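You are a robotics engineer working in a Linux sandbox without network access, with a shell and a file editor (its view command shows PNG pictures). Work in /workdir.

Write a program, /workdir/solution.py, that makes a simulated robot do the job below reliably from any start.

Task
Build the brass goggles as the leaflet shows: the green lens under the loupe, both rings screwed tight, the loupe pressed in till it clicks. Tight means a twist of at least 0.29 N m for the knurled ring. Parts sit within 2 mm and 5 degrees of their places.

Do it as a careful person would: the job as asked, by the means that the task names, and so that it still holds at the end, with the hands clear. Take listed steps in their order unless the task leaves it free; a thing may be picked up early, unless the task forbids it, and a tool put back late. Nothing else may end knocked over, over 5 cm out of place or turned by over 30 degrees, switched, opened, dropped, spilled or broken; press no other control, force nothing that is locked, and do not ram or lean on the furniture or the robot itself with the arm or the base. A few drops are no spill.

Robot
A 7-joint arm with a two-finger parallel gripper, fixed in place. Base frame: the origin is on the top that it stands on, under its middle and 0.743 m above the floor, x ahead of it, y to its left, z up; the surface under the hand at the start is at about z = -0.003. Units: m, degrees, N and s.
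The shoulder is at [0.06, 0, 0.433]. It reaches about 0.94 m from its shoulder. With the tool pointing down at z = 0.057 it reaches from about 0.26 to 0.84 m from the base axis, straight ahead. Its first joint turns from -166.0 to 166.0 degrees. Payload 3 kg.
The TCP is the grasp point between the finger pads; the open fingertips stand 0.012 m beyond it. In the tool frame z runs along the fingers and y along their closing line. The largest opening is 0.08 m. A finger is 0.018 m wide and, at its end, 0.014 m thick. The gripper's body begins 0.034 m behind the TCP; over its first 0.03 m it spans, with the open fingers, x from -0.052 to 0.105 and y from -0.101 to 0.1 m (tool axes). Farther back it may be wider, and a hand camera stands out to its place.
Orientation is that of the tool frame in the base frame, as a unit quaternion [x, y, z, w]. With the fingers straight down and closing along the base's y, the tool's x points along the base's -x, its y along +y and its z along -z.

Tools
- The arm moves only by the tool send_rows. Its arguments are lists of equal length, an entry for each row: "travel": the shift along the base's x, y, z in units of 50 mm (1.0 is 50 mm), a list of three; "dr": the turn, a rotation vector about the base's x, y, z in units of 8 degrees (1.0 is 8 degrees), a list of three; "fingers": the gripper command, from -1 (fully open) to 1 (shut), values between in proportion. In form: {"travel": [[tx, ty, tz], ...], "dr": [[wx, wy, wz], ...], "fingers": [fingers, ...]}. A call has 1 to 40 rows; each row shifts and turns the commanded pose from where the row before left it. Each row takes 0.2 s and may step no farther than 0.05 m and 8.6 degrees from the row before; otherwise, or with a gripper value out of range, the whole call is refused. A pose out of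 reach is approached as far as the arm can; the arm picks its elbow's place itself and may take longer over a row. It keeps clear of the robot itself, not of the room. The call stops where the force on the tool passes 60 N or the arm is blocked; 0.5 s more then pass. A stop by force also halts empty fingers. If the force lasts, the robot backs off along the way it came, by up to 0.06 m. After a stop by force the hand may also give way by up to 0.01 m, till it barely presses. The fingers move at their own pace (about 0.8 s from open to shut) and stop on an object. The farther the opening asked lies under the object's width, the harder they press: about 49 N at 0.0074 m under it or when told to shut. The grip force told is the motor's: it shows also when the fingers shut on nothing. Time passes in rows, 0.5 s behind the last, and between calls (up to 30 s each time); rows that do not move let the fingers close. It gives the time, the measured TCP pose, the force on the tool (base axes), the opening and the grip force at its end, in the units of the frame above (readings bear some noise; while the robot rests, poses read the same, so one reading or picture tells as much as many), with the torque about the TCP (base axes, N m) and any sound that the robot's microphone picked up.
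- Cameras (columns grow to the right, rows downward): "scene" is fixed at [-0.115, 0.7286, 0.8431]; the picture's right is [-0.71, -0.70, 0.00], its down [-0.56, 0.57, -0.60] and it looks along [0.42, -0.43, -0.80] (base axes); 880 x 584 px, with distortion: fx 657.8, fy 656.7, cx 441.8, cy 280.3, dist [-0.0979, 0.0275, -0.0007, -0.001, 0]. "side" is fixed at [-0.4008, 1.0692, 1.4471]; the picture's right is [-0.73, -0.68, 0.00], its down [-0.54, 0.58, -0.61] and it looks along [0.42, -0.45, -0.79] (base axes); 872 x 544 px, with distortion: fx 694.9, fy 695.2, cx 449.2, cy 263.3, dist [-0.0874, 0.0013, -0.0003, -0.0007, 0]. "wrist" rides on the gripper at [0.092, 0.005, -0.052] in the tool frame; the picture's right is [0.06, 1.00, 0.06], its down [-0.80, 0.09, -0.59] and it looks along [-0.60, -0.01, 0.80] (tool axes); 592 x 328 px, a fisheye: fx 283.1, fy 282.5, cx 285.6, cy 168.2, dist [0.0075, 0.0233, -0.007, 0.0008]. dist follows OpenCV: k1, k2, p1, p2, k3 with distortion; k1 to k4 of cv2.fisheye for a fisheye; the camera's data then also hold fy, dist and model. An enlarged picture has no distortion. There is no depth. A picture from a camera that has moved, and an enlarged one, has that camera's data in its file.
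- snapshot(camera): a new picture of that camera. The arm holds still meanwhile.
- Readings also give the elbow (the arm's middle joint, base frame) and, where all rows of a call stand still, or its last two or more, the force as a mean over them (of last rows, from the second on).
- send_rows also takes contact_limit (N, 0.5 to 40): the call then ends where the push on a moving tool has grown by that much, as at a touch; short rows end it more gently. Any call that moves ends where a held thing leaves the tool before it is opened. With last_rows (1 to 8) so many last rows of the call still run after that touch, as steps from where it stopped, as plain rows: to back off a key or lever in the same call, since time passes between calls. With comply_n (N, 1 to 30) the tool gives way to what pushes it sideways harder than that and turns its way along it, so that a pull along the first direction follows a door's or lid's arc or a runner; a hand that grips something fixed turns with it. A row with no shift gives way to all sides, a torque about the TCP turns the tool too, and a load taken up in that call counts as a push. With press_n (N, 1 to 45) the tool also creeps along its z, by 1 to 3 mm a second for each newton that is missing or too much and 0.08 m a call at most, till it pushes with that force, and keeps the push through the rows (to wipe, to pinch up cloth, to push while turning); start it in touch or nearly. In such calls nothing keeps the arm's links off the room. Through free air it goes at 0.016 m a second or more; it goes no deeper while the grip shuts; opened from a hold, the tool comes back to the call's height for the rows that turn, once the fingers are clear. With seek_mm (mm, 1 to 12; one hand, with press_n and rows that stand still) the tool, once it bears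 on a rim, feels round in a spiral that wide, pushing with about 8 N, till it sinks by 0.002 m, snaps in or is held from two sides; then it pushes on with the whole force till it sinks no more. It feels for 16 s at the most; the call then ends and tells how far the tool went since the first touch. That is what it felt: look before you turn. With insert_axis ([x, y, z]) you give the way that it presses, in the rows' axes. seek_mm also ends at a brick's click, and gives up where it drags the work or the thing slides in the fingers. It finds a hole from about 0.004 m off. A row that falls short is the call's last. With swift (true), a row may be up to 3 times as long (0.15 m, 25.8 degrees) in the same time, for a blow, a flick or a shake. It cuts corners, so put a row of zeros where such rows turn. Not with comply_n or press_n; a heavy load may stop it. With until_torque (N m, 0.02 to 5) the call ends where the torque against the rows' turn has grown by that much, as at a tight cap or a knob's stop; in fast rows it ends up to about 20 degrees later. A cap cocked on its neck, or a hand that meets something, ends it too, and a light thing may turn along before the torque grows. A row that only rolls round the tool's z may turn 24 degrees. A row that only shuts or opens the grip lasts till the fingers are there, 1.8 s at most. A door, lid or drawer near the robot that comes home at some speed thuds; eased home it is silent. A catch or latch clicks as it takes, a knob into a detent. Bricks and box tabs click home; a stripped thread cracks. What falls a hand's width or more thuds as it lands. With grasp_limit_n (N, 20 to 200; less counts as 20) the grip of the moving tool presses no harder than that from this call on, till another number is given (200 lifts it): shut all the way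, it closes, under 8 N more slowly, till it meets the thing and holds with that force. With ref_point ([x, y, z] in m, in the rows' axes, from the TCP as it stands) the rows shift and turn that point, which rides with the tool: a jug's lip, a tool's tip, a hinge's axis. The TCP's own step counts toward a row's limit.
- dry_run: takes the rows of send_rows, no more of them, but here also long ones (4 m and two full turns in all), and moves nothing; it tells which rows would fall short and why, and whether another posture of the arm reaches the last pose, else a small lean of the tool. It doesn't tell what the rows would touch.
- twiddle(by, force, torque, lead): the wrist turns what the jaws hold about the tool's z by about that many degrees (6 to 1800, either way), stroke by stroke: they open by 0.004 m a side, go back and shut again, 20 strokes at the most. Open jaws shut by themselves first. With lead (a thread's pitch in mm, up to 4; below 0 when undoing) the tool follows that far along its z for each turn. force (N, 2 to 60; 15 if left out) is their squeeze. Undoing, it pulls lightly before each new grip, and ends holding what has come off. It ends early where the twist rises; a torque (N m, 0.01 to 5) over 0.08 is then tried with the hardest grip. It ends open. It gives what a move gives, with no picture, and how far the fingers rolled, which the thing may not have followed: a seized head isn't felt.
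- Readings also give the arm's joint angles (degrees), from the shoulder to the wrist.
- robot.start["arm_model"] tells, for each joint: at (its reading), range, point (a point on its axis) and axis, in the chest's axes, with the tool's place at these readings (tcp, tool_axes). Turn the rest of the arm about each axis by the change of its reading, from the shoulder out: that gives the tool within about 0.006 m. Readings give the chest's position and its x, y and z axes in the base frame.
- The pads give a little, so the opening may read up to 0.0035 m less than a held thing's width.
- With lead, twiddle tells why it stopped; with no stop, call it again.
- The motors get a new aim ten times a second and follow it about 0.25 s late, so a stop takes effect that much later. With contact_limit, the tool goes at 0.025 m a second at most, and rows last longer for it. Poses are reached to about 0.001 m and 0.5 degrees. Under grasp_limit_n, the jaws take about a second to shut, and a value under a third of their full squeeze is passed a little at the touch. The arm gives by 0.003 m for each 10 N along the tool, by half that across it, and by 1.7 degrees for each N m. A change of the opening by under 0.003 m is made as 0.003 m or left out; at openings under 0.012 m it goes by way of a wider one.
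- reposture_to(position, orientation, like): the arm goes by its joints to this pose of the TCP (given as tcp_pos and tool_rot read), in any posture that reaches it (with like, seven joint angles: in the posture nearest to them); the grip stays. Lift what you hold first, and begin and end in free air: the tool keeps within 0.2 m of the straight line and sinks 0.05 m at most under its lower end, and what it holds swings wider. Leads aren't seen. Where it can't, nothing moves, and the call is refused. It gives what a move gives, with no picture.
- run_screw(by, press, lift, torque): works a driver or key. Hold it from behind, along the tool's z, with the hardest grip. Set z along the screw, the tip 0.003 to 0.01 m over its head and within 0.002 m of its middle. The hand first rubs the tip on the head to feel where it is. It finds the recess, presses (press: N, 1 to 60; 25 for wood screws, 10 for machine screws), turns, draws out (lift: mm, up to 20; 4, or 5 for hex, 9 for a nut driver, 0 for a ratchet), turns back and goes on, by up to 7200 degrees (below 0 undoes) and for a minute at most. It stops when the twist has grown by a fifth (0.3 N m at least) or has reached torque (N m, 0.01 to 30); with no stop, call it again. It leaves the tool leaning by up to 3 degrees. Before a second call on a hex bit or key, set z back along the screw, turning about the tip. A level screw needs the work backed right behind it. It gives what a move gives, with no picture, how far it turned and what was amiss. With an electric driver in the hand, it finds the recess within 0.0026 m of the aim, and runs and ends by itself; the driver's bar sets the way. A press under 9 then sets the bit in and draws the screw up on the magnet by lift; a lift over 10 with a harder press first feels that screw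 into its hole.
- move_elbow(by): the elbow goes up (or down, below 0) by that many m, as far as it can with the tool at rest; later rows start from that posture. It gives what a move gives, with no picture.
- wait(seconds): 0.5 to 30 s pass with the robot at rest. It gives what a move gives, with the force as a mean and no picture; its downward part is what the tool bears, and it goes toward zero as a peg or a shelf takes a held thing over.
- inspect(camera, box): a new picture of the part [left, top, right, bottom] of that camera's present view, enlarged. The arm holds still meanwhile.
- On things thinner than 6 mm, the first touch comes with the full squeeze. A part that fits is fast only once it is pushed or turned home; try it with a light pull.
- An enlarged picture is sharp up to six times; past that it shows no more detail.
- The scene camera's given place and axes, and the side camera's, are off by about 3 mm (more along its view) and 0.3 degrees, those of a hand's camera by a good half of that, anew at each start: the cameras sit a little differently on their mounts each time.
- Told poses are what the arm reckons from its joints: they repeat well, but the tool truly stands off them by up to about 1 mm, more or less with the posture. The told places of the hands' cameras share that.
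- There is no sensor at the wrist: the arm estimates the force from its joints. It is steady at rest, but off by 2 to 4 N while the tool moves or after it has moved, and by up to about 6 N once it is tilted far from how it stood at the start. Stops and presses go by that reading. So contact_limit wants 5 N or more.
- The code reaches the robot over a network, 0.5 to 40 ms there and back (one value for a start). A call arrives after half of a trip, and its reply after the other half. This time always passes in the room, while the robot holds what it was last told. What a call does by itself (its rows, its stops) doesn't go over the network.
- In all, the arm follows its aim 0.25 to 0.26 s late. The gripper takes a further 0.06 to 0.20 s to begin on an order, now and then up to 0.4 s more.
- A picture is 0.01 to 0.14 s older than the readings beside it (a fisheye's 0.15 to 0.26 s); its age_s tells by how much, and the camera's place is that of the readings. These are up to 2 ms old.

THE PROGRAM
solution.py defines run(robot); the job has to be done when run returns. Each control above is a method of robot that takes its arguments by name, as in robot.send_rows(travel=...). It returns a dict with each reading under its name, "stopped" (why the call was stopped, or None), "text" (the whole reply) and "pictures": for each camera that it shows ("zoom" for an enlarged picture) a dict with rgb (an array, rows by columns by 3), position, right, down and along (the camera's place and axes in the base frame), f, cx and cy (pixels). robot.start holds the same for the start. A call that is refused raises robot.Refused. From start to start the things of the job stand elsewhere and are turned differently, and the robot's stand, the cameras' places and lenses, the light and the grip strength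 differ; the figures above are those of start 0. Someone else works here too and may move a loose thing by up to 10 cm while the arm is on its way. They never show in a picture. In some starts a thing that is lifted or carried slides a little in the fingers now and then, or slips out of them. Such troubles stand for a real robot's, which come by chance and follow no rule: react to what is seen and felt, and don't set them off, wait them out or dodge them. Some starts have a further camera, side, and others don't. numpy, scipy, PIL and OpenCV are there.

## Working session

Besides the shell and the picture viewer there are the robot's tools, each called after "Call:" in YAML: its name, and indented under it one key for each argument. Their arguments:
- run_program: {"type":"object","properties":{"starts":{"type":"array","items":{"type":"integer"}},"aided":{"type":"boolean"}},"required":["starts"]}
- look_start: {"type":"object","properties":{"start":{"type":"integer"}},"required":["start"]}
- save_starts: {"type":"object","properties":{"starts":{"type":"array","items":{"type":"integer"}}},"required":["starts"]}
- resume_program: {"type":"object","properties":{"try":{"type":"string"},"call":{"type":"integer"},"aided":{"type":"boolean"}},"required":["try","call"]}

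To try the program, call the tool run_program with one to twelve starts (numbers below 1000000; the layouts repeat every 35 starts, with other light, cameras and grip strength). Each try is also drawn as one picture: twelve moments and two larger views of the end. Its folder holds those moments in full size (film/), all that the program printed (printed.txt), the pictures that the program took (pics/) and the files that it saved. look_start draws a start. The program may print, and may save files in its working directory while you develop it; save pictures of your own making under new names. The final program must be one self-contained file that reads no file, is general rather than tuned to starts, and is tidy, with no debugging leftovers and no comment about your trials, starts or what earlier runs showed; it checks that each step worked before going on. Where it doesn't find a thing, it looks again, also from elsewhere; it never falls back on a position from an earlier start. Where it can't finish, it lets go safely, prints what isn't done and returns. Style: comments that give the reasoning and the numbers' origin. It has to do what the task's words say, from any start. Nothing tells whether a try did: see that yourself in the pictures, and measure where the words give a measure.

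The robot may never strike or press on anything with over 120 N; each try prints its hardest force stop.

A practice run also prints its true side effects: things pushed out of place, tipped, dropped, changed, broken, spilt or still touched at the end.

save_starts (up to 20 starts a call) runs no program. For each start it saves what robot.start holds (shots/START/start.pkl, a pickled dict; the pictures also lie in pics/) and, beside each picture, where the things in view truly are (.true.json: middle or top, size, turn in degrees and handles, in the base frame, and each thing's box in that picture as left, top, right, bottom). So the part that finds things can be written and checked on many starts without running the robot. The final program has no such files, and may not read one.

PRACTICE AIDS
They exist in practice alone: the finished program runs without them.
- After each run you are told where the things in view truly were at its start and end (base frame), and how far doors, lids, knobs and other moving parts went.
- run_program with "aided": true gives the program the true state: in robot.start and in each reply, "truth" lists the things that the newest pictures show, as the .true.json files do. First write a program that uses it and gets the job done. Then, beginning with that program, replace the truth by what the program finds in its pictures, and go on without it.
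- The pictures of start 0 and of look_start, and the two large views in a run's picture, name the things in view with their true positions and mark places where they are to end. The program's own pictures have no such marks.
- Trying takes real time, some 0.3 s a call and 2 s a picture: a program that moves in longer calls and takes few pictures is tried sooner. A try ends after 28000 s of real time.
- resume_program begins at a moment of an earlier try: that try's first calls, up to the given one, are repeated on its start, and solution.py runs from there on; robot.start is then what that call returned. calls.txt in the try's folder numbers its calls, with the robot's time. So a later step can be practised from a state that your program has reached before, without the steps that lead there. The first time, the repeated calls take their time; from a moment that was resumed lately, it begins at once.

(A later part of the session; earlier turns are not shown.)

```bash
cd /workdir && cat src/p6_scout.py; cat dev/dbg.py dev/st.py dev/sum.py dev/ed.py dev/b.sh
```

```text
# ---------------------------------------------------------------------------------------
# Finding things
# ---------------------------------------------------------------------------------------

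SHAPES = {"frame": FRAME, "stand": STAND, "green lens": GREEN_LENS, "red lens": RED_LENS,
          "first ring": RING, "second ring": RING, "first guard": GUARD, "second guard": GUARD,
          "loupe": LOUPE}
REACH = 0.92    # no part farther from the first axis could be taken
FOUND = 0.55    # a right fit finds some 0.8 of a thing's edges, a wrong one under 0.45


class Scout:
    """Looks for things with the hand camera and keeps their poses up to date."""

    def __init__(self, arm, camera, pilot):
        self.arm, self.camera, self.pilot, self.things = arm, camera, pilot, pilot.things
        self.last_seen = {}
        self.bench = None       # the part of the bench that is known to bear things

    def photo(self):
        self.arm.rest()
        picture = self.arm.robot.snapshot(camera="wrist")["pictures"]["wrist"]
        return View(self.camera, self.camera.straightened(picture), self.arm.opening)

    def zoom(self, point, radius):
        self.arm.rest()
        box = self.camera.box(self.arm.tool, point, radius)
        picture = self.arm.robot.inspect(camera="wrist", box=box)["pictures"]["zoom"]
        return View(self.camera, picture, self.arm.opening)

    def viewpoints(self, point, distance, count):
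        """Stops at so many places, well apart, from which the camera has a point in sight. The
        line of sight is 30 degrees off the fingers' direction, where they hide nothing."""
        heading, lean, farther = grid(np.arange(0, 360, 15), (-20, -5, 10, 25), (1, 1.25, 1.6))
        focus = self.camera.mount[:3, 3] + np.outer(distance * farther, carried(turn(-30 * Y), Z))
        goals = pose(point) @ pointing_down(heading, lean) @ pose(-focus)
        sights = (goals @ self.camera.mount)[:, :3, 3] - point
        costs = (lean / 20) ** 2 + 6 * (farther - 1)
        for _ in range(count):
            index = self.pilot.reach(goals, costs)
            yield
            costs = costs + 10 * unease(angle_between(sights, sights[index]), 70)

    def close_views(self, point, radius, count):
        return [self.zoom(point, radius)
                for _ in self.viewpoints(point, max(0.145, 2.5 * radius), count)]

    def sweep(self):
        """Plain pictures of the whole bench from two arcs round the arm's first axis. The arcs
        lie above the leaflet (0.3 high) and short of the wall; the fixed camera, which is
        aimed at the work, tells on which side of the robot the bench is."""
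        scene, hub = self.arm.robot.start["pictures"]["scene"], self.pilot.hub
        sight = np.divide(scene["along"], -scene["along"][2])
        middle = bearing(scene["position"] + scene["position"][2] * sight - hub)
        bearings = middle + np.linspace(-65, 80, 9)
        here = bearing(self.arm.tool[:3, 3] - hub)
        if wrapped(here - bearings.mean()) > 0:
            bearings = bearings[::-1]
        views = []
        for azimuth, (radius, height, lean) in itertools.product(bearings, ((0.3, 0.37, 25),
                                                                           (0.42, 0.45, 10))):
            goal = (pose(hub) @ turn(azimuth * Z) @ pose((radius, 0, height))
                    @ pointing_down(180, lean))
            with contextlib.suppress(Setback):          # the robot's pole may be in the way
                self.pilot.reach(goal[None], 0)
                views.append(self.photo())
        return views

    def others(self, *names):
        return [thing for key, thing in self.things.items() if key not in names]

    def measure(self, name, views, guess, spread, tries=12):
        """Notes a thing's exact pose if the views show it near the guess; tells if they do."""
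        others = self.others(name, "jig")       # the jig's model is too coarse to hide anything
        share, thing = fit(views, guess, spread, others, tries)
        if thing.shape in (GUARD, RING):        # upside down they look much the same
            share, thing = max((share, thing), fit(views, thing.flipped(), spread, others, 3),
                               key=lambda result: result[0])
        elif thing.shape in ROUND and thing.tilt > 90:     # a lens has two equal faces
            thing = thing.flipped()
        if share < FOUND or any(length(other.middle - thing.middle) < 8 * MM
                                for other in others if other.shape is thing.shape):
            return False
        if thing.shape is GUARD:
            places = thing.pose @ turn(np.outer(np.arange(-30, 30), Z))
            thing = thing.at(places[outline_scores(views, SPOKES, places, thing.size, MM).argmax()])
        self.things[name] = thing
        return True

    def guesses(self, name, views, plan, thorough=False):
        shape = SHAPES[name]
        spread = freedom(2, 3, 10, 8) if thorough or shape is LOUPE else freedom(2, 1, 0, 3)
        return search(views, plan, shape, self.things["frame"].size, spread, self.others(name),
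                      12 if thorough or shape is LOUPE else 4, thorough)[:5]

    def confirm(self, name, guess):
        """Looks closely at a guess, and notes the thing if it is there or lies anyhow near by."""
        try:
            views = self.close_views(guess.middle, 0.06, 3)
        except Setback:
            return False
        spread = freedom(3, 3, 8, 6)
        if self.measure(name, views, guess, spread, 4):
            return True
        plan = Plan(self.on_bench(guess.middle), 0.055)
        return any(self.measure(name, views, other, spread, 3)
                   for score, other in self.guesses(name, views, plan, True) if score > 0.3)

    def on_bench(self, point):
        return np.r_[point[:2], self.pilot.room.level]

    def lose(self, name, thing):
        self.things.pop(name, None)
        self.last_seen[name] = thing

    def where(self, name):
        """A thing as last seen. One that is missing is sought round where it last was, and
        then all over the bench."""
        if name not in self.things and not any(self.confirm(name, guess)
                                               for guess in self.seek(name)):
            raise Setback(f"the {name} is nowhere to be seen")
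        return self.things[name]

    def look_again(self, name):
        """Where a thing that was just let go has come to lie."""
        if not self.confirm(name, self.things[name]):
            self.lose(name, self.things[name])
        return self.where(name)

    def seek(self, name):
        """Yields places at which a missing thing is worth a close look, the likeliest first."""
        if name in self.last_seen:
            last = self.last_seen[name]
            centre = self.on_bench(last.middle)
            views = [self.photo() for _ in self.viewpoints(centre, 0.3, 3)]
            guesses = self.guesses(name, views, ColourPlan(centre, 0.25, views))
            # The jig and the stand have the parts' own colours, so they are searched regardless.
            hideouts = [self.things["jig"].point(x, 0, 35) for x in (-95, -35, 35, 95)]
            hideouts += [thing.point(0, 0, 30) for thing in self.others() if thing.shape is STAND]
            guesses += [(0.52 - 1.5 * length((point - centre)[:2]),
                         last.at(pose(point - last.middle) @ last.pose)) for point in hideouts]
            guesses.sort(key=lambda guess: -guess[0])
            yield from (guess for score, guess in guesses if score > 0.3)
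        views = self.sweep()
        guesses = self.guesses(name, views, ColourPlan(self.on_bench(self.pilot.hub), REACH, views))
        yield from (guess for score, guess in guesses if score > 0.3)

    def map_room(self, cloud, level):
        for thing in self.things.values():
            cloud = cloud[thing.distance(cloud) > 15 * MM]
        self.pilot.room = Room(self.pilot.hub, level, cloud)

    def gauge_frame(self, guess):
        """Measures the frame, and with it the kit's size, the bench's level and the camera's
        error; tells whether the guess was the frame."""
        pads, views = [], []
        for _ in self.viewpoints(guess.middle, 0.2, 4):
            views.append(self.zoom(guess.middle, 0.08))
            pads = pads or [self.zoom(carried(self.arm.tool, side * 0.045 * Y), 0.02)
                            for side in (-1, 1)]
        calibrate(self.camera, pads, [], guess)
        # Only the socket tells the frame's two ends apart.
        fits = [fit(views, guess.at(guess.pose @ turn(half * Z)), freedom(3, 4, 0, 1.5, 0.015))
                for half in (0, 180)]
        share, frame = calibrate(self.camera, pads, views, max(fits, key=lambda one: one[0])[1])
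        self.things.update(frame=frame, jig=Thing(JIG, frame.pose, frame.size))
        return share > 0.45

    def take_stock(self):
        """Maps the bench and finds the frame, the loupe's stand and the parts."""
        views = self.sweep()
        plan = ColourPlan(self.pilot.hub - 3 * MM * Z, REACH, views)
        guesses = search(views, plan, FRAME, 1, freedom(3, 4, 0, 3, 0.04))
        if not guesses:
            raise Setback("the goggle frame is nowhere to be seen")
        self.map_room(edge_cloud(views), guesses[0][1].pose[2, 3])
        if not any(self.gauge_frame(guess) for _, guess in guesses):
            raise Setback("the goggle frame is nowhere to be seen")
        # With the camera's error known, the same pictures give a truer map.
        level = self.things["frame"].pose[2, 3]
        plan = ColourPlan(self.pilot.hub + level * Z, REACH, views)
        for name in list(SHAPES)[1:]:
            for score, guess in self.guesses(name, views, plan):
                if guess.shape in ROUND and guess.tilt < 5 and score > 0.7:
                    self.things[name] = guess
                if name in self.things or self.confirm(name, guess):
                    break
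        self.map_room(edge_cloud(views), level)
        self.bench = Delaunay(np.vstack([self.pilot.hub, *map(Thing.points, self.others())])[:, :2])

    def clear_spots(self):
        """Some spots on the bench with nothing near, at an easy distance; and their costs."""
        steps = np.arange(-REACH, REACH, 0.03)
        spots = self.on_bench(self.pilot.hub) + np.column_stack(grid(steps, steps, 0))
        spots = spots[self.bench.find_simplex(spots[:, :2]) >= 0]
        gaps = np.min([self.pilot.room.marks.query(spots[:, :2])[0]]
                      + [thing.distance(spots) for thing in self.others()], 0)
        costs = 15 * unease(gaps, 0.12) + ((length(spots - self.pilot.hub) - 0.48) / 0.15) ** 2
        best = costs.argsort()[:12]
        return spots[best], costs[best]

# ---- development only -------------------------------------------------------------
import sys, pickle, time, traceback, os
np.set_printoptions(suppress=True,precision=1,linewidth=220)
class DBG: out=None; fits=[]; n=0; rec=[]; t0=time.time(); calls=0; weigh=None; pilot=None; cam=None
def log(*a):
    if DBG.out: print('%4d %3d'%(time.time()-DBG.t0,DBG.calls),*a,file=DBG.out,flush=True)
def _draw(view,things,others=()):
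    im=view.rgb[:,:,::-1].astype(np.uint8).copy()
    for t in things:
        for u in visible_edges(view,t,others)[2]: cv2.circle(im,(int(u[0]*16),int(u[1]*16)),14,(255,255,0),-1,cv2.LINE_AA,4)
    return im
def tstr(t): return '%s %s tilt%.1f yaw%.1f'%(t.shape.name,t.pose[:3,3]/MM,angle_between(t.pose[:3,2],Z),bearing(t.pose[:3,0]))
_fit=fit
def fit(views,guess,spread,others=(),*a,**k):
    share,t=_fit(views,guess,spread,others,*a,**k); DBG.n+=1
    log('FIT#%d %.2f'%(DBG.n,share),tstr(t),'d',(t.middle-guess.middle)/MM,'r',turn_between(guess.pose,t.pose),'s%.3f'%t.size)
    for i,v in enumerate(views): cv2.imwrite('f%03d_%d.jpg'%(DBG.n,i),_draw(v,[t],others),[1,85])
    return share,t
_cal=calibrate
def calibrate(camera,*a):
    share,t=_cal(camera,*a); log('CAL %.2f'%share,tstr(t),'s%.4f'%t.size,camera.error[:3,3]/MM,10*turn_between(pose(),camera.error)); return share,t
_search=search
def search(views,plan,shape,*a,**k):
    G=_search(views,plan,shape,*a,**k); log('SEARCH',shape.name,' '.join('%.2f%s'%(s,(g.middle/MM).astype(int)) for s,g in G[:4]))
    t=getattr(plan,'tint',None)
    if t is not None: cv2.imwrite('plan%d.jpg'%DBG.calls,(np.exp(np.dstack([-t[...,1],0*t[...,0],t[...,0]]))*110).clip(0,255).astype(np.uint8))
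    return G
_room=Room.__init__
def _r(self,hub,level,cloud,*a):
    _room(self,hub,level,cloud,*a); im=cv2.applyColorMap((np.sqrt(self.heights.clip(0)/.35)*255).clip(0,255).astype(np.uint8),cv2.COLORMAP_TURBO)
    for t in (DBG.pilot.things.values() if DBG.pilot else ()):
        ij=((carried(t.pose,t.shape.edges[:,:3]*t.scale)-self.corner)/self.CELL).round().astype(int); im[ij[:,0],ij[:,1]]=255
    cv2.imwrite('room.png',im); pickle.dump((hub,level,cloud),open('room.pkl','wb')); log('ROOM',len(cloud))
Room.__init__=_r
_weigh=Pilot.weigh
def _w(self,goals,*a,**k):
    DBG.pilot=self; DBG.weigh=(goals,*a); t=time.time(); r=_weigh(self,goals,*a,**k); c=r[0]; i=c.argmin()
    if len(goals)>1: log('weigh %d ok %d best %.1f tilt %.0f q'%(len(goals),np.isfinite(c).sum(),c[i],angle_between(goals[i,:3,2],-Z)),r[1][i].astype(int),'%.1fs'%(time.time()-t))
    return r
Pilot.weigh=_w
def _state():
    p=DBG.pilot; f=lambda t:t and (t.shape.name,t.pose,t.size)
    return dict(things={k:f(t) for k,t in p.things.items()},held=f(p.held),posture=p.arm.posture,opening=p.arm.opening,err=DBG.cam.error,weigh=DBG.weigh)
def _sb(self,*a):
    Exception.__init__(self,*a)
    if DBG.pilot and DBG.pilot.things: log('SETBACK',*a); pickle.dump(_state(),open('sb%d.pkl'%DBG.calls,'wb'))
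def _wrapstep(n):
    g=getattr(Builder,n)
    def f(self,*a):
        DBG.cam=self.scout.camera; DBG.pilot=self.pilot; log('STEP',n,*a); pickle.dump(_state(),open('st%d.pkl'%DBG.calls,'wb')); return g(self,*a)
    setattr(Builder,n,f)
for _n in('survey','mount','screw_on','stand_loupe','fit_loupe','withdraw','lay_out'): _wrapstep(_n)
_lies=Builder.lies_at
def _l(self,name,seat,within):
    r=_lies(self,name,seat,within); off=self.things['frame'].local(self.things[name].pose[:3,3])-seat
    if length(off)<15: log('AT',name,r,off,'tilt%.1f'%angle_between(self.things[name].pose[:3,2],Z))
    return r
Builder.lies_at=_l
Setback.__init__=_sb
_ti=Builder.tighten
def _t(self,*a):
    r=_ti(self,*a); log('TWIST %.2f'%r); return r
Builder.tighten=_t
class Proxy:
    def __init__(s,r): s.r=r; s.start=r.start; s.Refused=r.Refused
    def __getattr__(s,name):
        def f(**k):
            try: r=getattr(s.r,name)(**k)
            except s.Refused as e: log('REFUSED',name,e); pickle.dump((name,k,str(e)),DBG.rec); raise
            DBG.calls+=1; pickle.dump((name,k,dict(r,pictures={a:dict(p,rgb=cv2.imencode('.png',p['rgb'])[1]) for a,p in (r.get('pictures') or {}).items()})),DBG.rec); DBG.rec.flush()
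            if name in('send_rows','twiddle','reposture_to') and (name!='reposture_to' or r['stopped'] or DBG.pilot.held):
                extra={a:b for a,b in r.items() if a not in('text','pictures','truth','tcp_pos','tool_rot','force','wrist_torque','gripper_width','finger_force','joint angles','elbow','chest position','chest axes','time_s','mean force') and b is not None and not a.startswith(('joints al','stopped in'))}
                log(name[:4],'t%.0f'%r['time_s'],('%s r%.0f'%(np.sum(k['travel'],0)*50,np.sum(k['dr'],0)[2]*8)) if 'travel' in k else '',{a:b for a,b in k.items() if np.isscalar(b)} or '','p',np.array(r['tcp_pos'])/MM,'F',r['force'],'Tz',r['wrist_torque'][2],'w%.1f/%.0f'%(r['gripper_width']/MM,r['finger_force']),str(extra).replace('the force on the tool changed by as much as was asked','TOUCH').split('; the commanded')[0][:150] if extra else '')
            return r
        return f
_run=run
def run(robot):
    DBG.out=open('out.txt','w'); DBG.rec=open('rec.pkl','wb'); pickle.dump(dict(start=robot.start,rec=[]),DBG.rec)
    try: _run(Proxy(robot))
    except Exception: log(traceback.format_exc()); print('CRASH')
    log('END rss',__import__('resource').getrusage(0).ru_maxrss//1024,'cpu %d'%time.process_time())
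exec(open('/workdir/dev/lib.py').read())
ALL={s.name:s for s in (FRAME,JIG,STAND,LOUPE,RING,GUARD,RED_LENS,GREEN_LENS)}
def record(d):
    f=open(d+'/rec.pkl','rb'); D=pickle.load(f)
    with contextlib.suppress(EOFError):
        while True: D['rec'].append(pickle.load(f))
    return D
def decoded(r):
    r=dict(r)
    if r.get('pictures'): r['pictures']={k:dict(p,rgb=cv2.imdecode(p['rgb'],1) if p['rgb'].ndim<3 else p['rgb']) for k,p in r['pictures'].items()}
    return r
class Refused(Exception): pass
class Done(BaseException): pass
class Replay:
    Refused=Refused
    def __init__(s,d,stop=10**9): D=record(d); s.start=D['start']; s.rec=D['rec']; s.i=0; s.stop=stop
    def __getattr__(s,name):
        def f(**k):
            if s.i>=min(s.stop,len(s.rec)): raise Done('end')
            n,a,r=s.rec[s.i]
            if n!=name:
                if name=='reposture_to': return decoded(s.rec[s.i-1][2])
                while s.rec[s.i][0]=='reposture_to': s.i+=1
                n,a,r=s.rec[s.i]
                if n!=name: raise Done(f'diverged at {s.i} {n} {name}')
            s.i+=1
            if isinstance(r,str): raise Refused(r)
            return decoded(r)
        return f
def restore(d,f):
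    B=Builder(Replay(d)); S=pickle.load(open(d+'/'+f,'rb')); T=lambda t:t and Thing(ALL[t[0]],t[1],t[2])
    B.things.update({k:T(t) for k,t in S['things'].items()}); B.pilot.held=T(S['held']); B.arm.posture=S['posture']; B.arm.opening=S['opening']
    B.scout.camera.error=S['err']; B.pilot.room=Room(*pickle.load(open(d+'/room.pkl','rb')))
    B.scout.bench=Delaunay(np.vstack([B.pilot.hub,*map(Thing.points,B.scout.others())])[:,:2])
    return B,S
def views_at(B,first,last):
    rec=[r for r in B.arm.robot.rec if not isinstance(r[2],str)]; V=[]; c=B.scout.camera
    for n,a,r in rec[first-1:last]:
        if n=='inspect': V.append(View(c,decoded(r)['pictures']['zoom'],r.get('gripper_width',w)))
        elif n=='snapshot': V.append(View(c,c.straightened(decoded(r)['pictures']['wrist']),r.get('gripper_width',w)))
        else: w=r['gripper_width']
    return V
import sys,glob,re
for d in sorted(sum([glob.glob(f'/workdir/runs/{r}*') for r in sys.argv[1:]],[]),key=lambda d:int(d.split('start')[1])):
    L=open(d+'/out.txt').read().split('\n'); o=[]; prev=''; bad=0; last=None; good=[]
    for l in L:
        w=l.split()
        if len(w)<3: continue
        if w[2]=='SETBACK':
            s=' '.join(w[4:])[:60].replace('fingers met something on their way to the','met').replace('hand finds no room there','noroom')
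            if s!=last: o.append('[@%s %s]'%(w[1],s))
            last=s
        if w[2]=='MEAS':
            if w[3]=='True': good.append(float(w[4]))
            else: bad+=1
        if w[2]=='AT' and 'False' in l: o.append('@%s %s'%(w[1],' '.join(w[3:]).replace('False ','')))
        if w[2]=='TWIST': o.append('T'+w[3])
        if w[2]=='END': o.append('rss%s cpu%s'%(w[4],w[6]))
        if w[2:4]==['STEP','lay_out']: o.append('LAY@'+w[1])
        if w[2]=='DROP': o.append('DROP@'+w[1])
        if 'heard' in l: o.append(re.search(r"heard': '([^']*)",l)[1]+'@%s(%s)'%(w[1],prev))
        m=re.search(r'F \[.*?, .*?, (\S+)\]',l)
        if m: prev=m[1]
        if 'Traceback' in l: o.append('CRASH '+L[-4][:100])
    print(d.split('/')[-1],open(d+'/printed.txt').read().strip()[:60].replace('The goggles are built.','OK'),'%ss'%[l for l in L if re.match(r' *\d+ +\d+ ',l)][-1].split()[0],'miss%d'%bad,'low',sorted(good)[:2],*(o if len(o)<16 else o[:12]+['...']+o[-3:]))
def sub(f,*pairs):
    import glob
    f=glob.glob('/workdir/src/'+f+'*')[0]; s=open(f).read()
    for a,b in zip(pairs[::2],pairs[1::2]):
        assert s.count(a)==1,(f,a,s.count(a)); s=s.replace(a,b)
    open(f,'w').write(s)
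def between(f,a,b,new):
    import glob
    f=glob.glob('/workdir/src/'+f+'*')[0]; s=open(f).read(); assert s.count(a)==1,a
    i=s.index(a); j=s.index(b,i+1) if b else len(s); open(f,'w').write(s[:i]+new+s[j:])
#!/bin/bash
cd /workdir; cat src/p*.py "$@" dev/dbg.py > solution.py; python3 -c "import solution"
```

```bash
cd /workdir && cat src/p7_job.py
```

```text
# ---------------------------------------------------------------------------------------
# Grips
# ---------------------------------------------------------------------------------------

# How far over a round part's foot the fingertips take it; half of a lens sinks into its cup.
TIP_HEIGHT = {RED_LENS: 8.9, GREEN_LENS: 8.9, GUARD: 1.5, RING: 4}


def round_grips(thing):
    """Tool poses that take a round part by its wall, and their costs."""
    heading, lean, higher = grid(np.arange(0, 360, 7.5), (0, -8, 8, -16, 16, -25, 25), (0, 2.5))
    corner = 9 * np.abs(np.sin(np.radians(lean)))       # a leaning fingertip's corner dips
    height = (np.maximum(TIP_HEIGHT[thing.shape] * thing.size, 1.5 + corner) + higher) * MM
    goals = thing.pose @ pose(np.outer(height, Z)) @ pointing_down(heading, lean) @ pose(-TIP * Z)
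    return goals, np.abs(lean) / 6 + higher


def wall_grips(thing, headings, slopes):
    """Tool poses that close across a round part or the loupe's knob, at each heading and slope
    against its axis; and their costs, least where it lies deepest between the pads."""
    low, high = thing.shape.solids[0].figures[:2]
    axis = np.outer(np.linspace(low + 0.5, high - 0.5, 12), Z) * thing.scale
    heading, slope, x, z = grid(headings, slopes, np.arange(-12, 13), np.arange(0, 16, 0.6))
    goals = (pose(axis.mean(0)) @ pointing_down(heading, slope)
             @ pose(-np.c_[x, 0 * x, z] * MM))
    axis = carried(inverse(goals), axis)
    inside = np.minimum(9 * MM - np.abs(axis[..., 0]), TIP - axis[..., 2])
    hold = (inside / (5 * MM)).clip(0, 1).mean(1)
    return thing.pose @ goals, np.where(hold > 0.1, 1.5 / (hold + 0.01), np.inf)


def rests(held, tilt):
    """The two poses over the origin in which the hand can lay a part down at some tilt."""
    if held.shape is LOUPE:
        spins = (-LOUPE_ROLL, LOUPE_ROLL)
    else:
        spins = (-90, 90) - bearing(held.pose[1, :3])       # the closing line lies level
    places = turn(-tilt * Y) @ turn(np.outer(spins, Z)) @ pose(-held.shape.middle * held.scale * Z)
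    return np.array([pose(-held.at(place).points()[:, 2].min() * Z) @ place for place in places])


def lowest(tools, parts):
    """How low some balls on the tool come at each of its poses."""
    return (tools[..., 2, :3] @ parts[:, :3].T + tools[..., 2, 3:] - parts[:, 3]).min(-1)


def turning_grips(pilot, thing, tilt, height=0.0):
    """Grips by which a part, however it lies, can be set down with its axis at some tilt,
    `height` over the bench. For each direction of the fingers the deepest with room is kept."""
    fingers = np.vstack([finger_balls(thing.width + more * MM) for more in (2, 9)])
    fingers = fingers[fingers[:, 2] > -15 * MM] + (0, 0, 0, 0.8 * MM)
    parts = np.vstack([fingers, pilot.hand + (0, 0, 0, 3 * MM)])
    flat = not 20 < thing.tilt < 160
    rolls = range(0, 180, 15) if flat else (0, -12, 12, -24, 24)
    grips, prices = [thing.pose], [np.inf]
    for side, lean in itertools.product((-1, 1), range(-63, 64, 3)):
        upward = wall_grips(thing.at(pose()), 90 + 90 * side, side * (thing.tilt + lean))
        for roll in rolls:
            local, costs = turn((bearing(thing.pose[2, :3]) + roll) * Z) @ upward[0], upward[1]
            laid = rests(thing.at(inverse(local[0])), tilt)[:, None] @ local
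            fits = (np.isfinite(costs) & (lowest(laid, parts).max(0) > -height)
                    & (lowest(thing.pose @ local, parts) > pilot.room.level))
            fits[fits] = pilot.tool_gap(thing.pose @ local[fits], fingers) > 0
            if fits.any():
                grips.append(thing.pose @ local[fits][costs[fits].argmin()])
                prices.append(costs[fits].min())
    return np.array(grips), np.array(prices)


# ---------------------------------------------------------------------------------------
# The job
# ---------------------------------------------------------------------------------------

TOUCH = 7       # N; the arm's force reading alone wanders by up to 4
HOVER = 0.022   # how far over the first touch a part is checked, with its seat still in sight

# Where a round part's foot comes to lie in the frame, and how far over that it may first touch.
# A ring lies on the start of its thread; three turns of 1.5 mm pitch then draw it down.
SEAT = {RED_LENS: (LEDGE, 8), GREEN_LENS: (LEDGE, 8), GUARD: (CUP_TOP, 8), RING: (37.2, 12)}
PITCH, TIGHT_FOOT = 1.5, 32.5

# In N m. Tight is 0.29; the reading is noisy by 0.05, and the wrist's friction adds up to 0.25.
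SNUG_TWIST, TIGHT_TWIST, AMPLE_TWIST = 0.2, 0.35, 0.65


class Builder:
    """The steps of the job. Each begins from where things are, so it can be tried again."""

    def __init__(self, robot):
        self.arm, self.things = Arm(robot), {}
        camera = Camera(robot.snapshot(camera="wrist")["pictures"]["wrist"], self.arm.tool)
        self.pilot = Pilot(self.arm, camera, self.things)
        self.scout = Scout(self.arm, camera, self.pilot)
        self.taken = None       # the held part's name and the tool's pose when it took it

    def pick(self, name, goals, costs):
        """Takes a part by the best of the grips, after a last look that it is still there."""
        arm, thing = self.arm, self.things[name]
        width, backs = thing.width, -0.065 * goals[:, :3, 2]
        index = self.pilot.reach(goals, costs, backs, (width + 2 * MM, width + 9 * MM))
        view = self.scout.zoom(thing.middle, 0.045)
        if not self.scout.measure(name, [view], thing, freedom(3, 1, 1, thing.shape is LOUPE)):
            self.scout.lose(name, thing)
            raise Setback(f"the {name} is no longer where it was")
        seen = self.things[name]
        if length(seen.middle - thing.middle) > 6 * MM or abs(seen.tilt - thing.tilt) > 5:
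            raise Setback(f"the {name} has shifted")
        goal = pose(seen.middle - thing.middle) @ goals[index]
        arm.jaws(width + 9 * MM)
        if arm.line(pose(backs[index] / 8) @ goal, contact_limit=TOUCH):
            arm.line(goal, 0.01, contact_limit=TOUCH)
        if length((arm.tool - goal)[:3, 3]) > 2.5 * MM:
            self.scout.lose(name, seen)
            raise Setback(f"the fingers met something on their way to the {name}")
        arm.jaws(0, grasp_limit_n=200 if thing.shape is LOUPE else 35)
        if abs(arm.opening - width) > 2.5 * MM:
            self.scout.lose(name, seen)
            raise Setback(f"the fingers missed the {name}")
        self.taken = name, goal
        self.pilot.held = seen.at(inverse(goal) @ self.things.pop(name).pose)
        # An upright part may sit in something, so it is drawn out along its axis.
        arm.shift(0.04 * (seen.pose[:3, 2] if seen.tilt < 20 else Z), speed=0.04)
        self.measure_held()

    def take(self, name, grips_for):
        """Picks a part; one that lies so that no grip has room is first laid out better."""
        for _ in range(4):
            with contextlib.suppress(NoRoom):
                return self.pick(name, *grips_for(self.scout.where(name)))
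            self.lay_out(name)
        raise Setback(f"the {name} does not come to lie right")

    def lay_out(self, name):
        """Moves a part to a clear spot, and turns it as near upright as the hand can. That is
        by a quarter turn at most, so one that is upside down goes by way of its edge."""
        thing = self.scout.where(name)
        for tilt in (90,) if thing.shape is LOUPE else (0, 90, 97, 180):
            with contextlib.suppress(NoRoom):
                self.pick(name, *turning_grips(self.pilot, thing, tilt))
                break
        else:
            raise Setback(f"the hand cannot get at the {name}")
        spots, costs = self.scout.clear_spots()
        spot, heading, way = grid(range(len(spots)), np.arange(0, 360, 20), (0, 1))
        places = pose(spots[spot]) @ turn(np.outer(heading, Z)) @ rests(self.pilot.held, tilt)[way]
        # A little chance keeps a part from being laid down in the same awkward way twice.
        self.lower("frame", inverse(self.things["frame"].pose) @ places,
                   costs[spot] + 2 * RANDOM.random(len(spot)), 0, 3 * MM)
        self.let_go()
        self.scout.look_again(name)

    def measure_held(self):
        """Sees how the part lies in the fingers now; it may have slid."""
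        held = self.pilot.held
        guess, loupe = held.at(self.arm.tool @ held.pose), held.shape is LOUPE
        view = self.scout.zoom(guess.middle, 0.055 if loupe else 0.04)
        share, seen = fit([view], guess, freedom(2, 2, 4, 4 * loupe), tries=24)
        if share < FOUND:
            raise Setback(f"the {self.taken[0]} is not in the fingers as it was taken")
        self.pilot.held = seen.at(inverse(view.tool) @ seen.pose)

    def lower(self, base, seats, costs, depth, allowance):
        """Lowers the held part into the best of the seats, which are poses in the base thing's
        own frame. It may touch `depth` above the seat and must get within `allowance` of it."""
        arm, pilot, scout = self.arm, self.pilot, self.scout

        def goals():
            return self.things[base].pose @ seats @ inverse(pilot.held.pose)

        for _ in range(5):
            index = pilot.reach(goals(), costs, (depth + HOVER) * Z)
            planned = goals()[index]
            view = scout.zoom(carried(self.things[base].pose, seats[index, :3, 3]), 0.05)
            scout.measure(base, [view], self.things[base], freedom(0.7, 0.4, 0, 0.5))
            self.measure_held()
            goal = goals()[index]
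            if length((goal - planned)[:3, 3]) > 4 * MM or length(turn_between(goal, planned)) > 4:
                continue
            if arm.line(pose((depth + 3 * MM) * Z) @ goal, contact_limit=TOUCH):
                arm.line(pose(-MM * Z) @ goal, 0.008, contact_limit=TOUCH + 2)
            if (arm.tool - goal)[2, 3] < allowance:
                return
            arm.line(pose((depth + HOVER) * Z) @ goal, 0.03)
        raise Setback(f"the {self.taken[0]} does not go into its seat")

    def let_go(self):
        """Opens a little, rises clear, and only then opens wide."""
        arm, held = self.arm, self.pilot.held
        if held:
            self.things[self.taken[0]], self.pilot.held = held.at(arm.tool @ held.pose), None
        arm.jaws(max(arm.asked, arm.opening + 10 * MM * (arm.asked == 0)))
        if arm.tool[2, 3] < 0.1:
            arm.shift(0.05 * Z)
        arm.jaws(FULL_OPENING)

    def lies_at(self, name, seat, within):
        """Whether a part, as last seen, stands upright at a point of the frame (in its mm)."""
        thing = self.scout.where(name)
        off = self.things["frame"].local(thing.pose[:3, 3]) - seat
        return max(length(off[:2]), abs(off[2])) < within and thing.tilt < 3.5

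    def check(self, name, seat, within):
        """Looks whether a part that was let go sits in its seat; in doubt, from more sides."""
        for count in (1, 3):
            frame = self.things["frame"]
            views = self.scout.close_views(frame.point(*seat) + 0.012 * Z, 0.055, count)
            # The frame has a little play in its jig.
            self.scout.measure("frame", views, frame, freedom(0.7, 0.4, 0, 1))
            found = self.scout.measure(name, views, self.things[name],
                                       freedom(1.5, 1.5, 3, 2 * (name == "loupe")))
            if found and self.lies_at(name, seat, within):
                return
        if not found:
            self.scout.lose(name, self.things[name])
        raise Setback(f"the {name} does not sit right")

    def survey(self):
        self.arm.jaws(FULL_OPENING)
        self.arm.shift(max(0.37 - self.arm.tool[2, 3], 0) * Z, speed=0.15)
        self.scout.take_stock()

    def mount(self, name, cup):
        """Sets a lens, a guard or a ring on one of the cups."""
        shape, scale = SHAPES[name], self.things["frame"].scale
        foot, depth = SEAT[shape]
        seat = np.r_[CUPS[cup], foot]
        if self.lies_at(name, seat, 1.5):
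            return
        way_up = self.things[name].points() + np.linspace(0, 0.03, 7)[:, None, None] * Z
        if self.scout.where("loupe").distance(way_up).min() < 3 * MM:
            self.stand_loupe()
        self.take(name, round_grips)
        # A guard's spokes go along the strap, as on the leaflet. Leaning fingers would meet the
        # cup before a lens is right down, so they may let it slide the last bit.
        spin, short = grid(np.arange(0, 360, 60 if shape is GUARD else 10), (0, 1.5, 3, 4.5))
        seats = pose(seat * scale + np.outer(short, Z) * MM) @ turn(np.outer(spin, Z))
        self.lower("frame", seats, 2 * short, depth * scale, 2 * MM)
        self.let_go()
        self.check(name, seat, 1.5)

    def tighten(self, opening):
        """Turns the ring on in small steps with the hardest grip; its seat stiffens by only
        0.05 N m a degree. Tells the twist reached, over what the wrist reads when let go."""
        arm, twist = self.arm, 0
        arm.jaws(0, grasp_limit_n=200)
        for _ in range(15):
            arm.line(arm.aim @ turn(2 * Z))
            twist = max(twist, arm.torque[2])
            if twist > AMPLE_TWIST + 0.05:
                break
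        arm.jaws(opening)
        return twist - arm.torque[2]

    def screw_down(self, ring, first, stroke, opening):
        """Turns a ring clockwise, stroke by stroke from the first pose, and tells whether it
        got tight. A light grip runs it down, so that it cannot be driven hard into its seat."""
        arm, rolled, snug, before = self.arm, 0, False, 0
        fall = max(self.things["frame"].local(ring.pose[:3, 3])[2] - TIGHT_FOOT, 0)

        def sunk(angle):
            return pose(-min(PITCH * angle / 360, fall) * ring.scale * Z) @ first

        while rolled < 5 * 360:
            arm.line(sunk(rolled))
            if snug:
                twist = self.tighten(opening)
                # Where the pads slide short of an ample twist, two tight turns are the proof.
                if twist > AMPLE_TWIST - 0.1 or min(twist, before) > TIGHT_TWIST:
                    return True
                snug, before = twist > SNUG_TWIST, twist
            else:
                arm.jaws(0, grasp_limit_n=20)
                if abs(arm.opening - ring.width) > 2.5 * MM:
                    return False
                free = arm.line(sunk(rolled + stroke) @ turn(stroke * Z), until_torque=0.35)
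                snug = not free or arm.torque[2] > SNUG_TWIST or rolled > 3 * 360
                arm.jaws(opening)
            rolled += max(length(turn_between(first, arm.tool)), 10)
        return False

    def screw_on(self, name, cup):
        """Sets a ring on its thread, runs it down, and draws it tight."""
        arm, pilot, tight = self.arm, self.pilot, np.r_[CUPS[cup], TIGHT_FOOT]
        if not self.lies_at(name, tight + 2 * Z, 4.2):          # not on its thread yet
            self.mount(name, cup)
        frame, ring = self.things["frame"], self.things[name]
        # The gap between the rings is 24 mm, so the 14 mm fingers may open only a little.
        opening = ring.width + 5 * MM
        centre = np.r_[frame.point(*tight)[:2], ring.point(0, 0, TIP_HEIGHT[RING])[2] + TIP]
        goals = pose(centre) @ pointing_down(np.arange(0, 360, 10), 0)
        room = pilot.roll_room(goals, pilot.weigh(goals, 0, 0.04 * Z, [opening])[1])
        index = pilot.reach(goals, np.where(room > 10, 500 / (room + 1), np.inf), 0.04 * Z, [opening])
        arm.jaws(opening + 2 * MM)
        if not arm.line(goals[index], 0.02, contact_limit=TOUCH):
            self.scout.lose(name, ring)
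            raise Setback(f"the fingers met something on their way to the {name}")
        arm.jaws(opening)
        done = self.screw_down(ring, goals[index] @ turn(-room[index] * Z), 2 * room[index], opening)
        self.let_go()
        self.things[name] = ring.at(pose(frame.point(*tight)))
        self.check(name, tight, 1.5)
        if not done:
            raise Setback(f"the {name} is not tight")

    def stand_seats(self):
        """The four ways in which the loupe's square peg fits its stand."""
        stand = self.scout.where("stand")
        return (pose((STAND_SOCKET_TOP - PEG_LENGTH) * stand.scale * Z)
                @ turn(np.outer((45, 135, 225, 315), Z)))

    def standing_grips(self, loupe):
        """Grips on the lying loupe, costed also by how well the arm can then set it upright."""
        seats = self.stand_seats()
        grips, costs = turning_grips(self.pilot, loupe, 0, seats[0, 2, 3])
        stood = self.things["stand"].pose @ seats @ inverse(loupe.pose)
        return grips, np.min([self.pilot.weigh(change @ grips, costs, 0.033 * Z, [loupe.width])[0]
                              for change in stood], 0)

    def stand_loupe(self):
        """The loupe lies on its side, but must be held from above to go into the frame; its
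        stand holds it upright while the hand changes its grip."""
        if self.scout.where("loupe").tilt > 25:
            self.take("loupe", self.standing_grips)
            self.lower("stand", self.stand_seats(), 0, PEG_LENGTH * self.pilot.held.scale, 3 * MM)
            self.let_go()
            if self.scout.look_again("loupe").tilt > 25:
                raise Setback("the loupe does not stand in its stand")

    def press(self, most):
        """Pushes down in steps of 5 N until something clicks, giving way to any push sideways:
        the arm yields by 0.3 mm a newton along the tool and by half that across it."""
        arm = self.arm
        first, floor = arm.force * (1, 1, 0), arm.tool[2, 3] - 7 * MM
        for _ in range(16):
            if arm.sounds or arm.force[2] > most or arm.tool[2, 3] < floor:
                break
            arm.shift((arm.force - first) * (0.1, 0.1, 0) * MM - 1.5 * MM * Z)
        arm.line(arm.tool)

    def fit_loupe(self):
        """Plugs the loupe into the frame, with its lens over the green one."""
        arm, scale = self.arm, self.things["frame"].scale
        seat = np.r_[SOCKET_AT, SOCKET_TOP - PEG_LENGTH]
        if not self.lies_at("loupe", seat, 4):
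            self.stand_loupe()
            self.pick("loupe", *wall_grips(self.things["loupe"], (0, 180), 0))
            arm.sounds = ""
            self.lower("frame", pose(seat * scale) @ turn([225 * Z]), 0, PEG_LENGTH * scale, 4 * MM)
            self.press(25)                      # more would slide the knob through the pads
            self.let_go()
        if not arm.sounds:
            top = self.things["loupe"].point(0, 0, LOUPE_LENGTH)
            goals = pose(top + (TIP + 4 * MM) * Z) @ pointing_down(np.arange(0, 360, 15), 0)
            arm.jaws(0)
            goal = goals[self.pilot.reach(goals, 0, 0.02 * Z)]
            arm.line(pose(-8 * MM * Z) @ goal, 0.01, contact_limit=TOUCH)
            self.press(48)                      # push fits take up to 42 N; the arm stops at 60
            self.let_go()
        self.check("loupe", seat, 1.2)
        if not arm.sounds:
            raise Setback("the loupe has not clicked")

    def recover(self):
        """Frees the hand after a setback. A part still held goes back where it came from."""
        arm, pilot, held = self.arm, self.pilot, self.pilot.held
        arm.rest()
        if held:
            name, origin = self.taken
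            with contextlib.suppress(Setback):
                if arm.opening > held.width - 3 * MM:
                    pilot.reach((pose(0.03 * Z) @ origin)[None], 0)
                    arm.line(origin, 0.015, contact_limit=TOUCH)
            pilot.held = None
            self.scout.lose(name, held.at(arm.tool @ held.pose))
        with contextlib.suppress(Setback):
            self.let_go()

    def withdraw(self):
        next(self.scout.viewpoints(self.things["frame"].middle, 0.3, 1))

    def build(self):
        """Takes the leaflet's steps in order; a step that keeps failing ends the job."""
        steps = [("find the kit", self.survey),
                 ("set the green lens in its cup", self.mount, "green lens", 0),
                 ("set the red lens in its cup", self.mount, "red lens", 1),
                 ("put a guard over the green lens", self.mount, "first guard", 0),
                 ("put a guard over the red lens", self.mount, "second guard", 1),
                 ("screw a ring over the green lens", self.screw_on, "first ring", 0),
                 ("screw a ring over the red lens", self.screw_on, "second ring", 1),
                 ("click the loupe in", self.fit_loupe),
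                 ("take the hand away", self.withdraw)]
        for index, (_, step, *arguments) in enumerate(steps):
            reasons = []
            while len(reasons) < 10 and max(map(reasons.count, reasons), default=0) < 4:
                try:
                    step(*arguments)
                    break
                except (Setback, self.arm.robot.Refused) as setback:
                    reasons.append(str(setback))
                    self.recover()
            else:
                print(f"Stopped because {reasons[-1]}. Not done:",
                      "; ".join(title for title, *_ in steps[index:]))
                return
        print("The goggles are built.")


def run(robot):
    Builder(robot).build()
```

```bash
cd /workdir && ls runs | tail -40; ls runs/015_start1 | head -30; cat dev/lib.py; cat runs/015_start1/printed.txt; du -sh runs; df -h /workdir | tail -1
```

```text
004_start0
005_start0
006_start0
007_start0
008_start0
008_start1
008_start12
008_start16
008_start18
008_start2
008_start25
008_start31
008_start33
008_start7
009_start0
009_start12
009_start31
010_start0
010_start2
011_start0
012_start0
013_start0
014_start1
014_start12
014_start2
014_start25
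014_start3
014_start31
014_start33
014_start7
015_start1
015_start16
015_start2
015_start20
015_start25
015_start3
015_start31
015_start32
015_start33
015_start7
calls.txt
f001_0.jpg
f001_1.jpg
f001_2.jpg
f001_3.jpg
f002_0.jpg
f002_1.jpg
f002_2.jpg
f002_3.jpg
f003_0.jpg
f003_1.jpg
f003_2.jpg
f004_0.jpg
f004_1.jpg
f004_2.jpg
f005_0.jpg
f005_1.jpg
f005_2.jpg
f006_0.jpg
f006_1.jpg
f006_2.jpg
f007_0.jpg
f007_1.jpg
f007_2.jpg
f008_0.jpg
f008_1.jpg
f008_2.jpg
f009_0.jpg
f009_1.jpg
f009_2.jpg
import sys,pickle,glob,time,json
sys.path.insert(0,'/workdir/dev'); from mont import mont
for _f in sorted(glob.glob('/workdir/src/p*.py')): exec(compile(open(_f).read(),_f,'exec'))
np.set_printoptions(suppress=True,precision=3,linewidth=170)
def load(d):
    D=pickle.load(open(d+'/log.pkl','rb')); S=D['start']
    cam=Camera(S['pictures']['wrist'],pose(S['tcp_pos'],Rotation.from_quat(S['tool_rot']).as_matrix()))
    tr={}
    for l in D['log']:
        for t in l.get('truth') or []: tr[(t['name'],tuple(t['centre']))]=t
    return D,cam,list(tr.values())
def mkview(cam,l): return View(cam,cam.straightened(l['pic']) if 'dist' in l['pic'] else l['pic'],l['w'])
def draw(view,things,others=()):
    im=view.rgb[:,:,::-1].astype(np.uint8).copy(); im[view.valid<.5]=im[view.valid<.5]*.7
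    for t in things:
        for u in visible_edges(view,t,others)[2]: cv2.circle(im,(int(u[0]*16),int(u[1]*16)),14,(255,255,0),-1,cv2.LINE_AA,4)
    return im
Stopped because the hand cannot get at the loupe. Not done: click the loupe in; take the hand away
2.1G	runs
/dev/vda        252G  3.7G   78G   5% /
```

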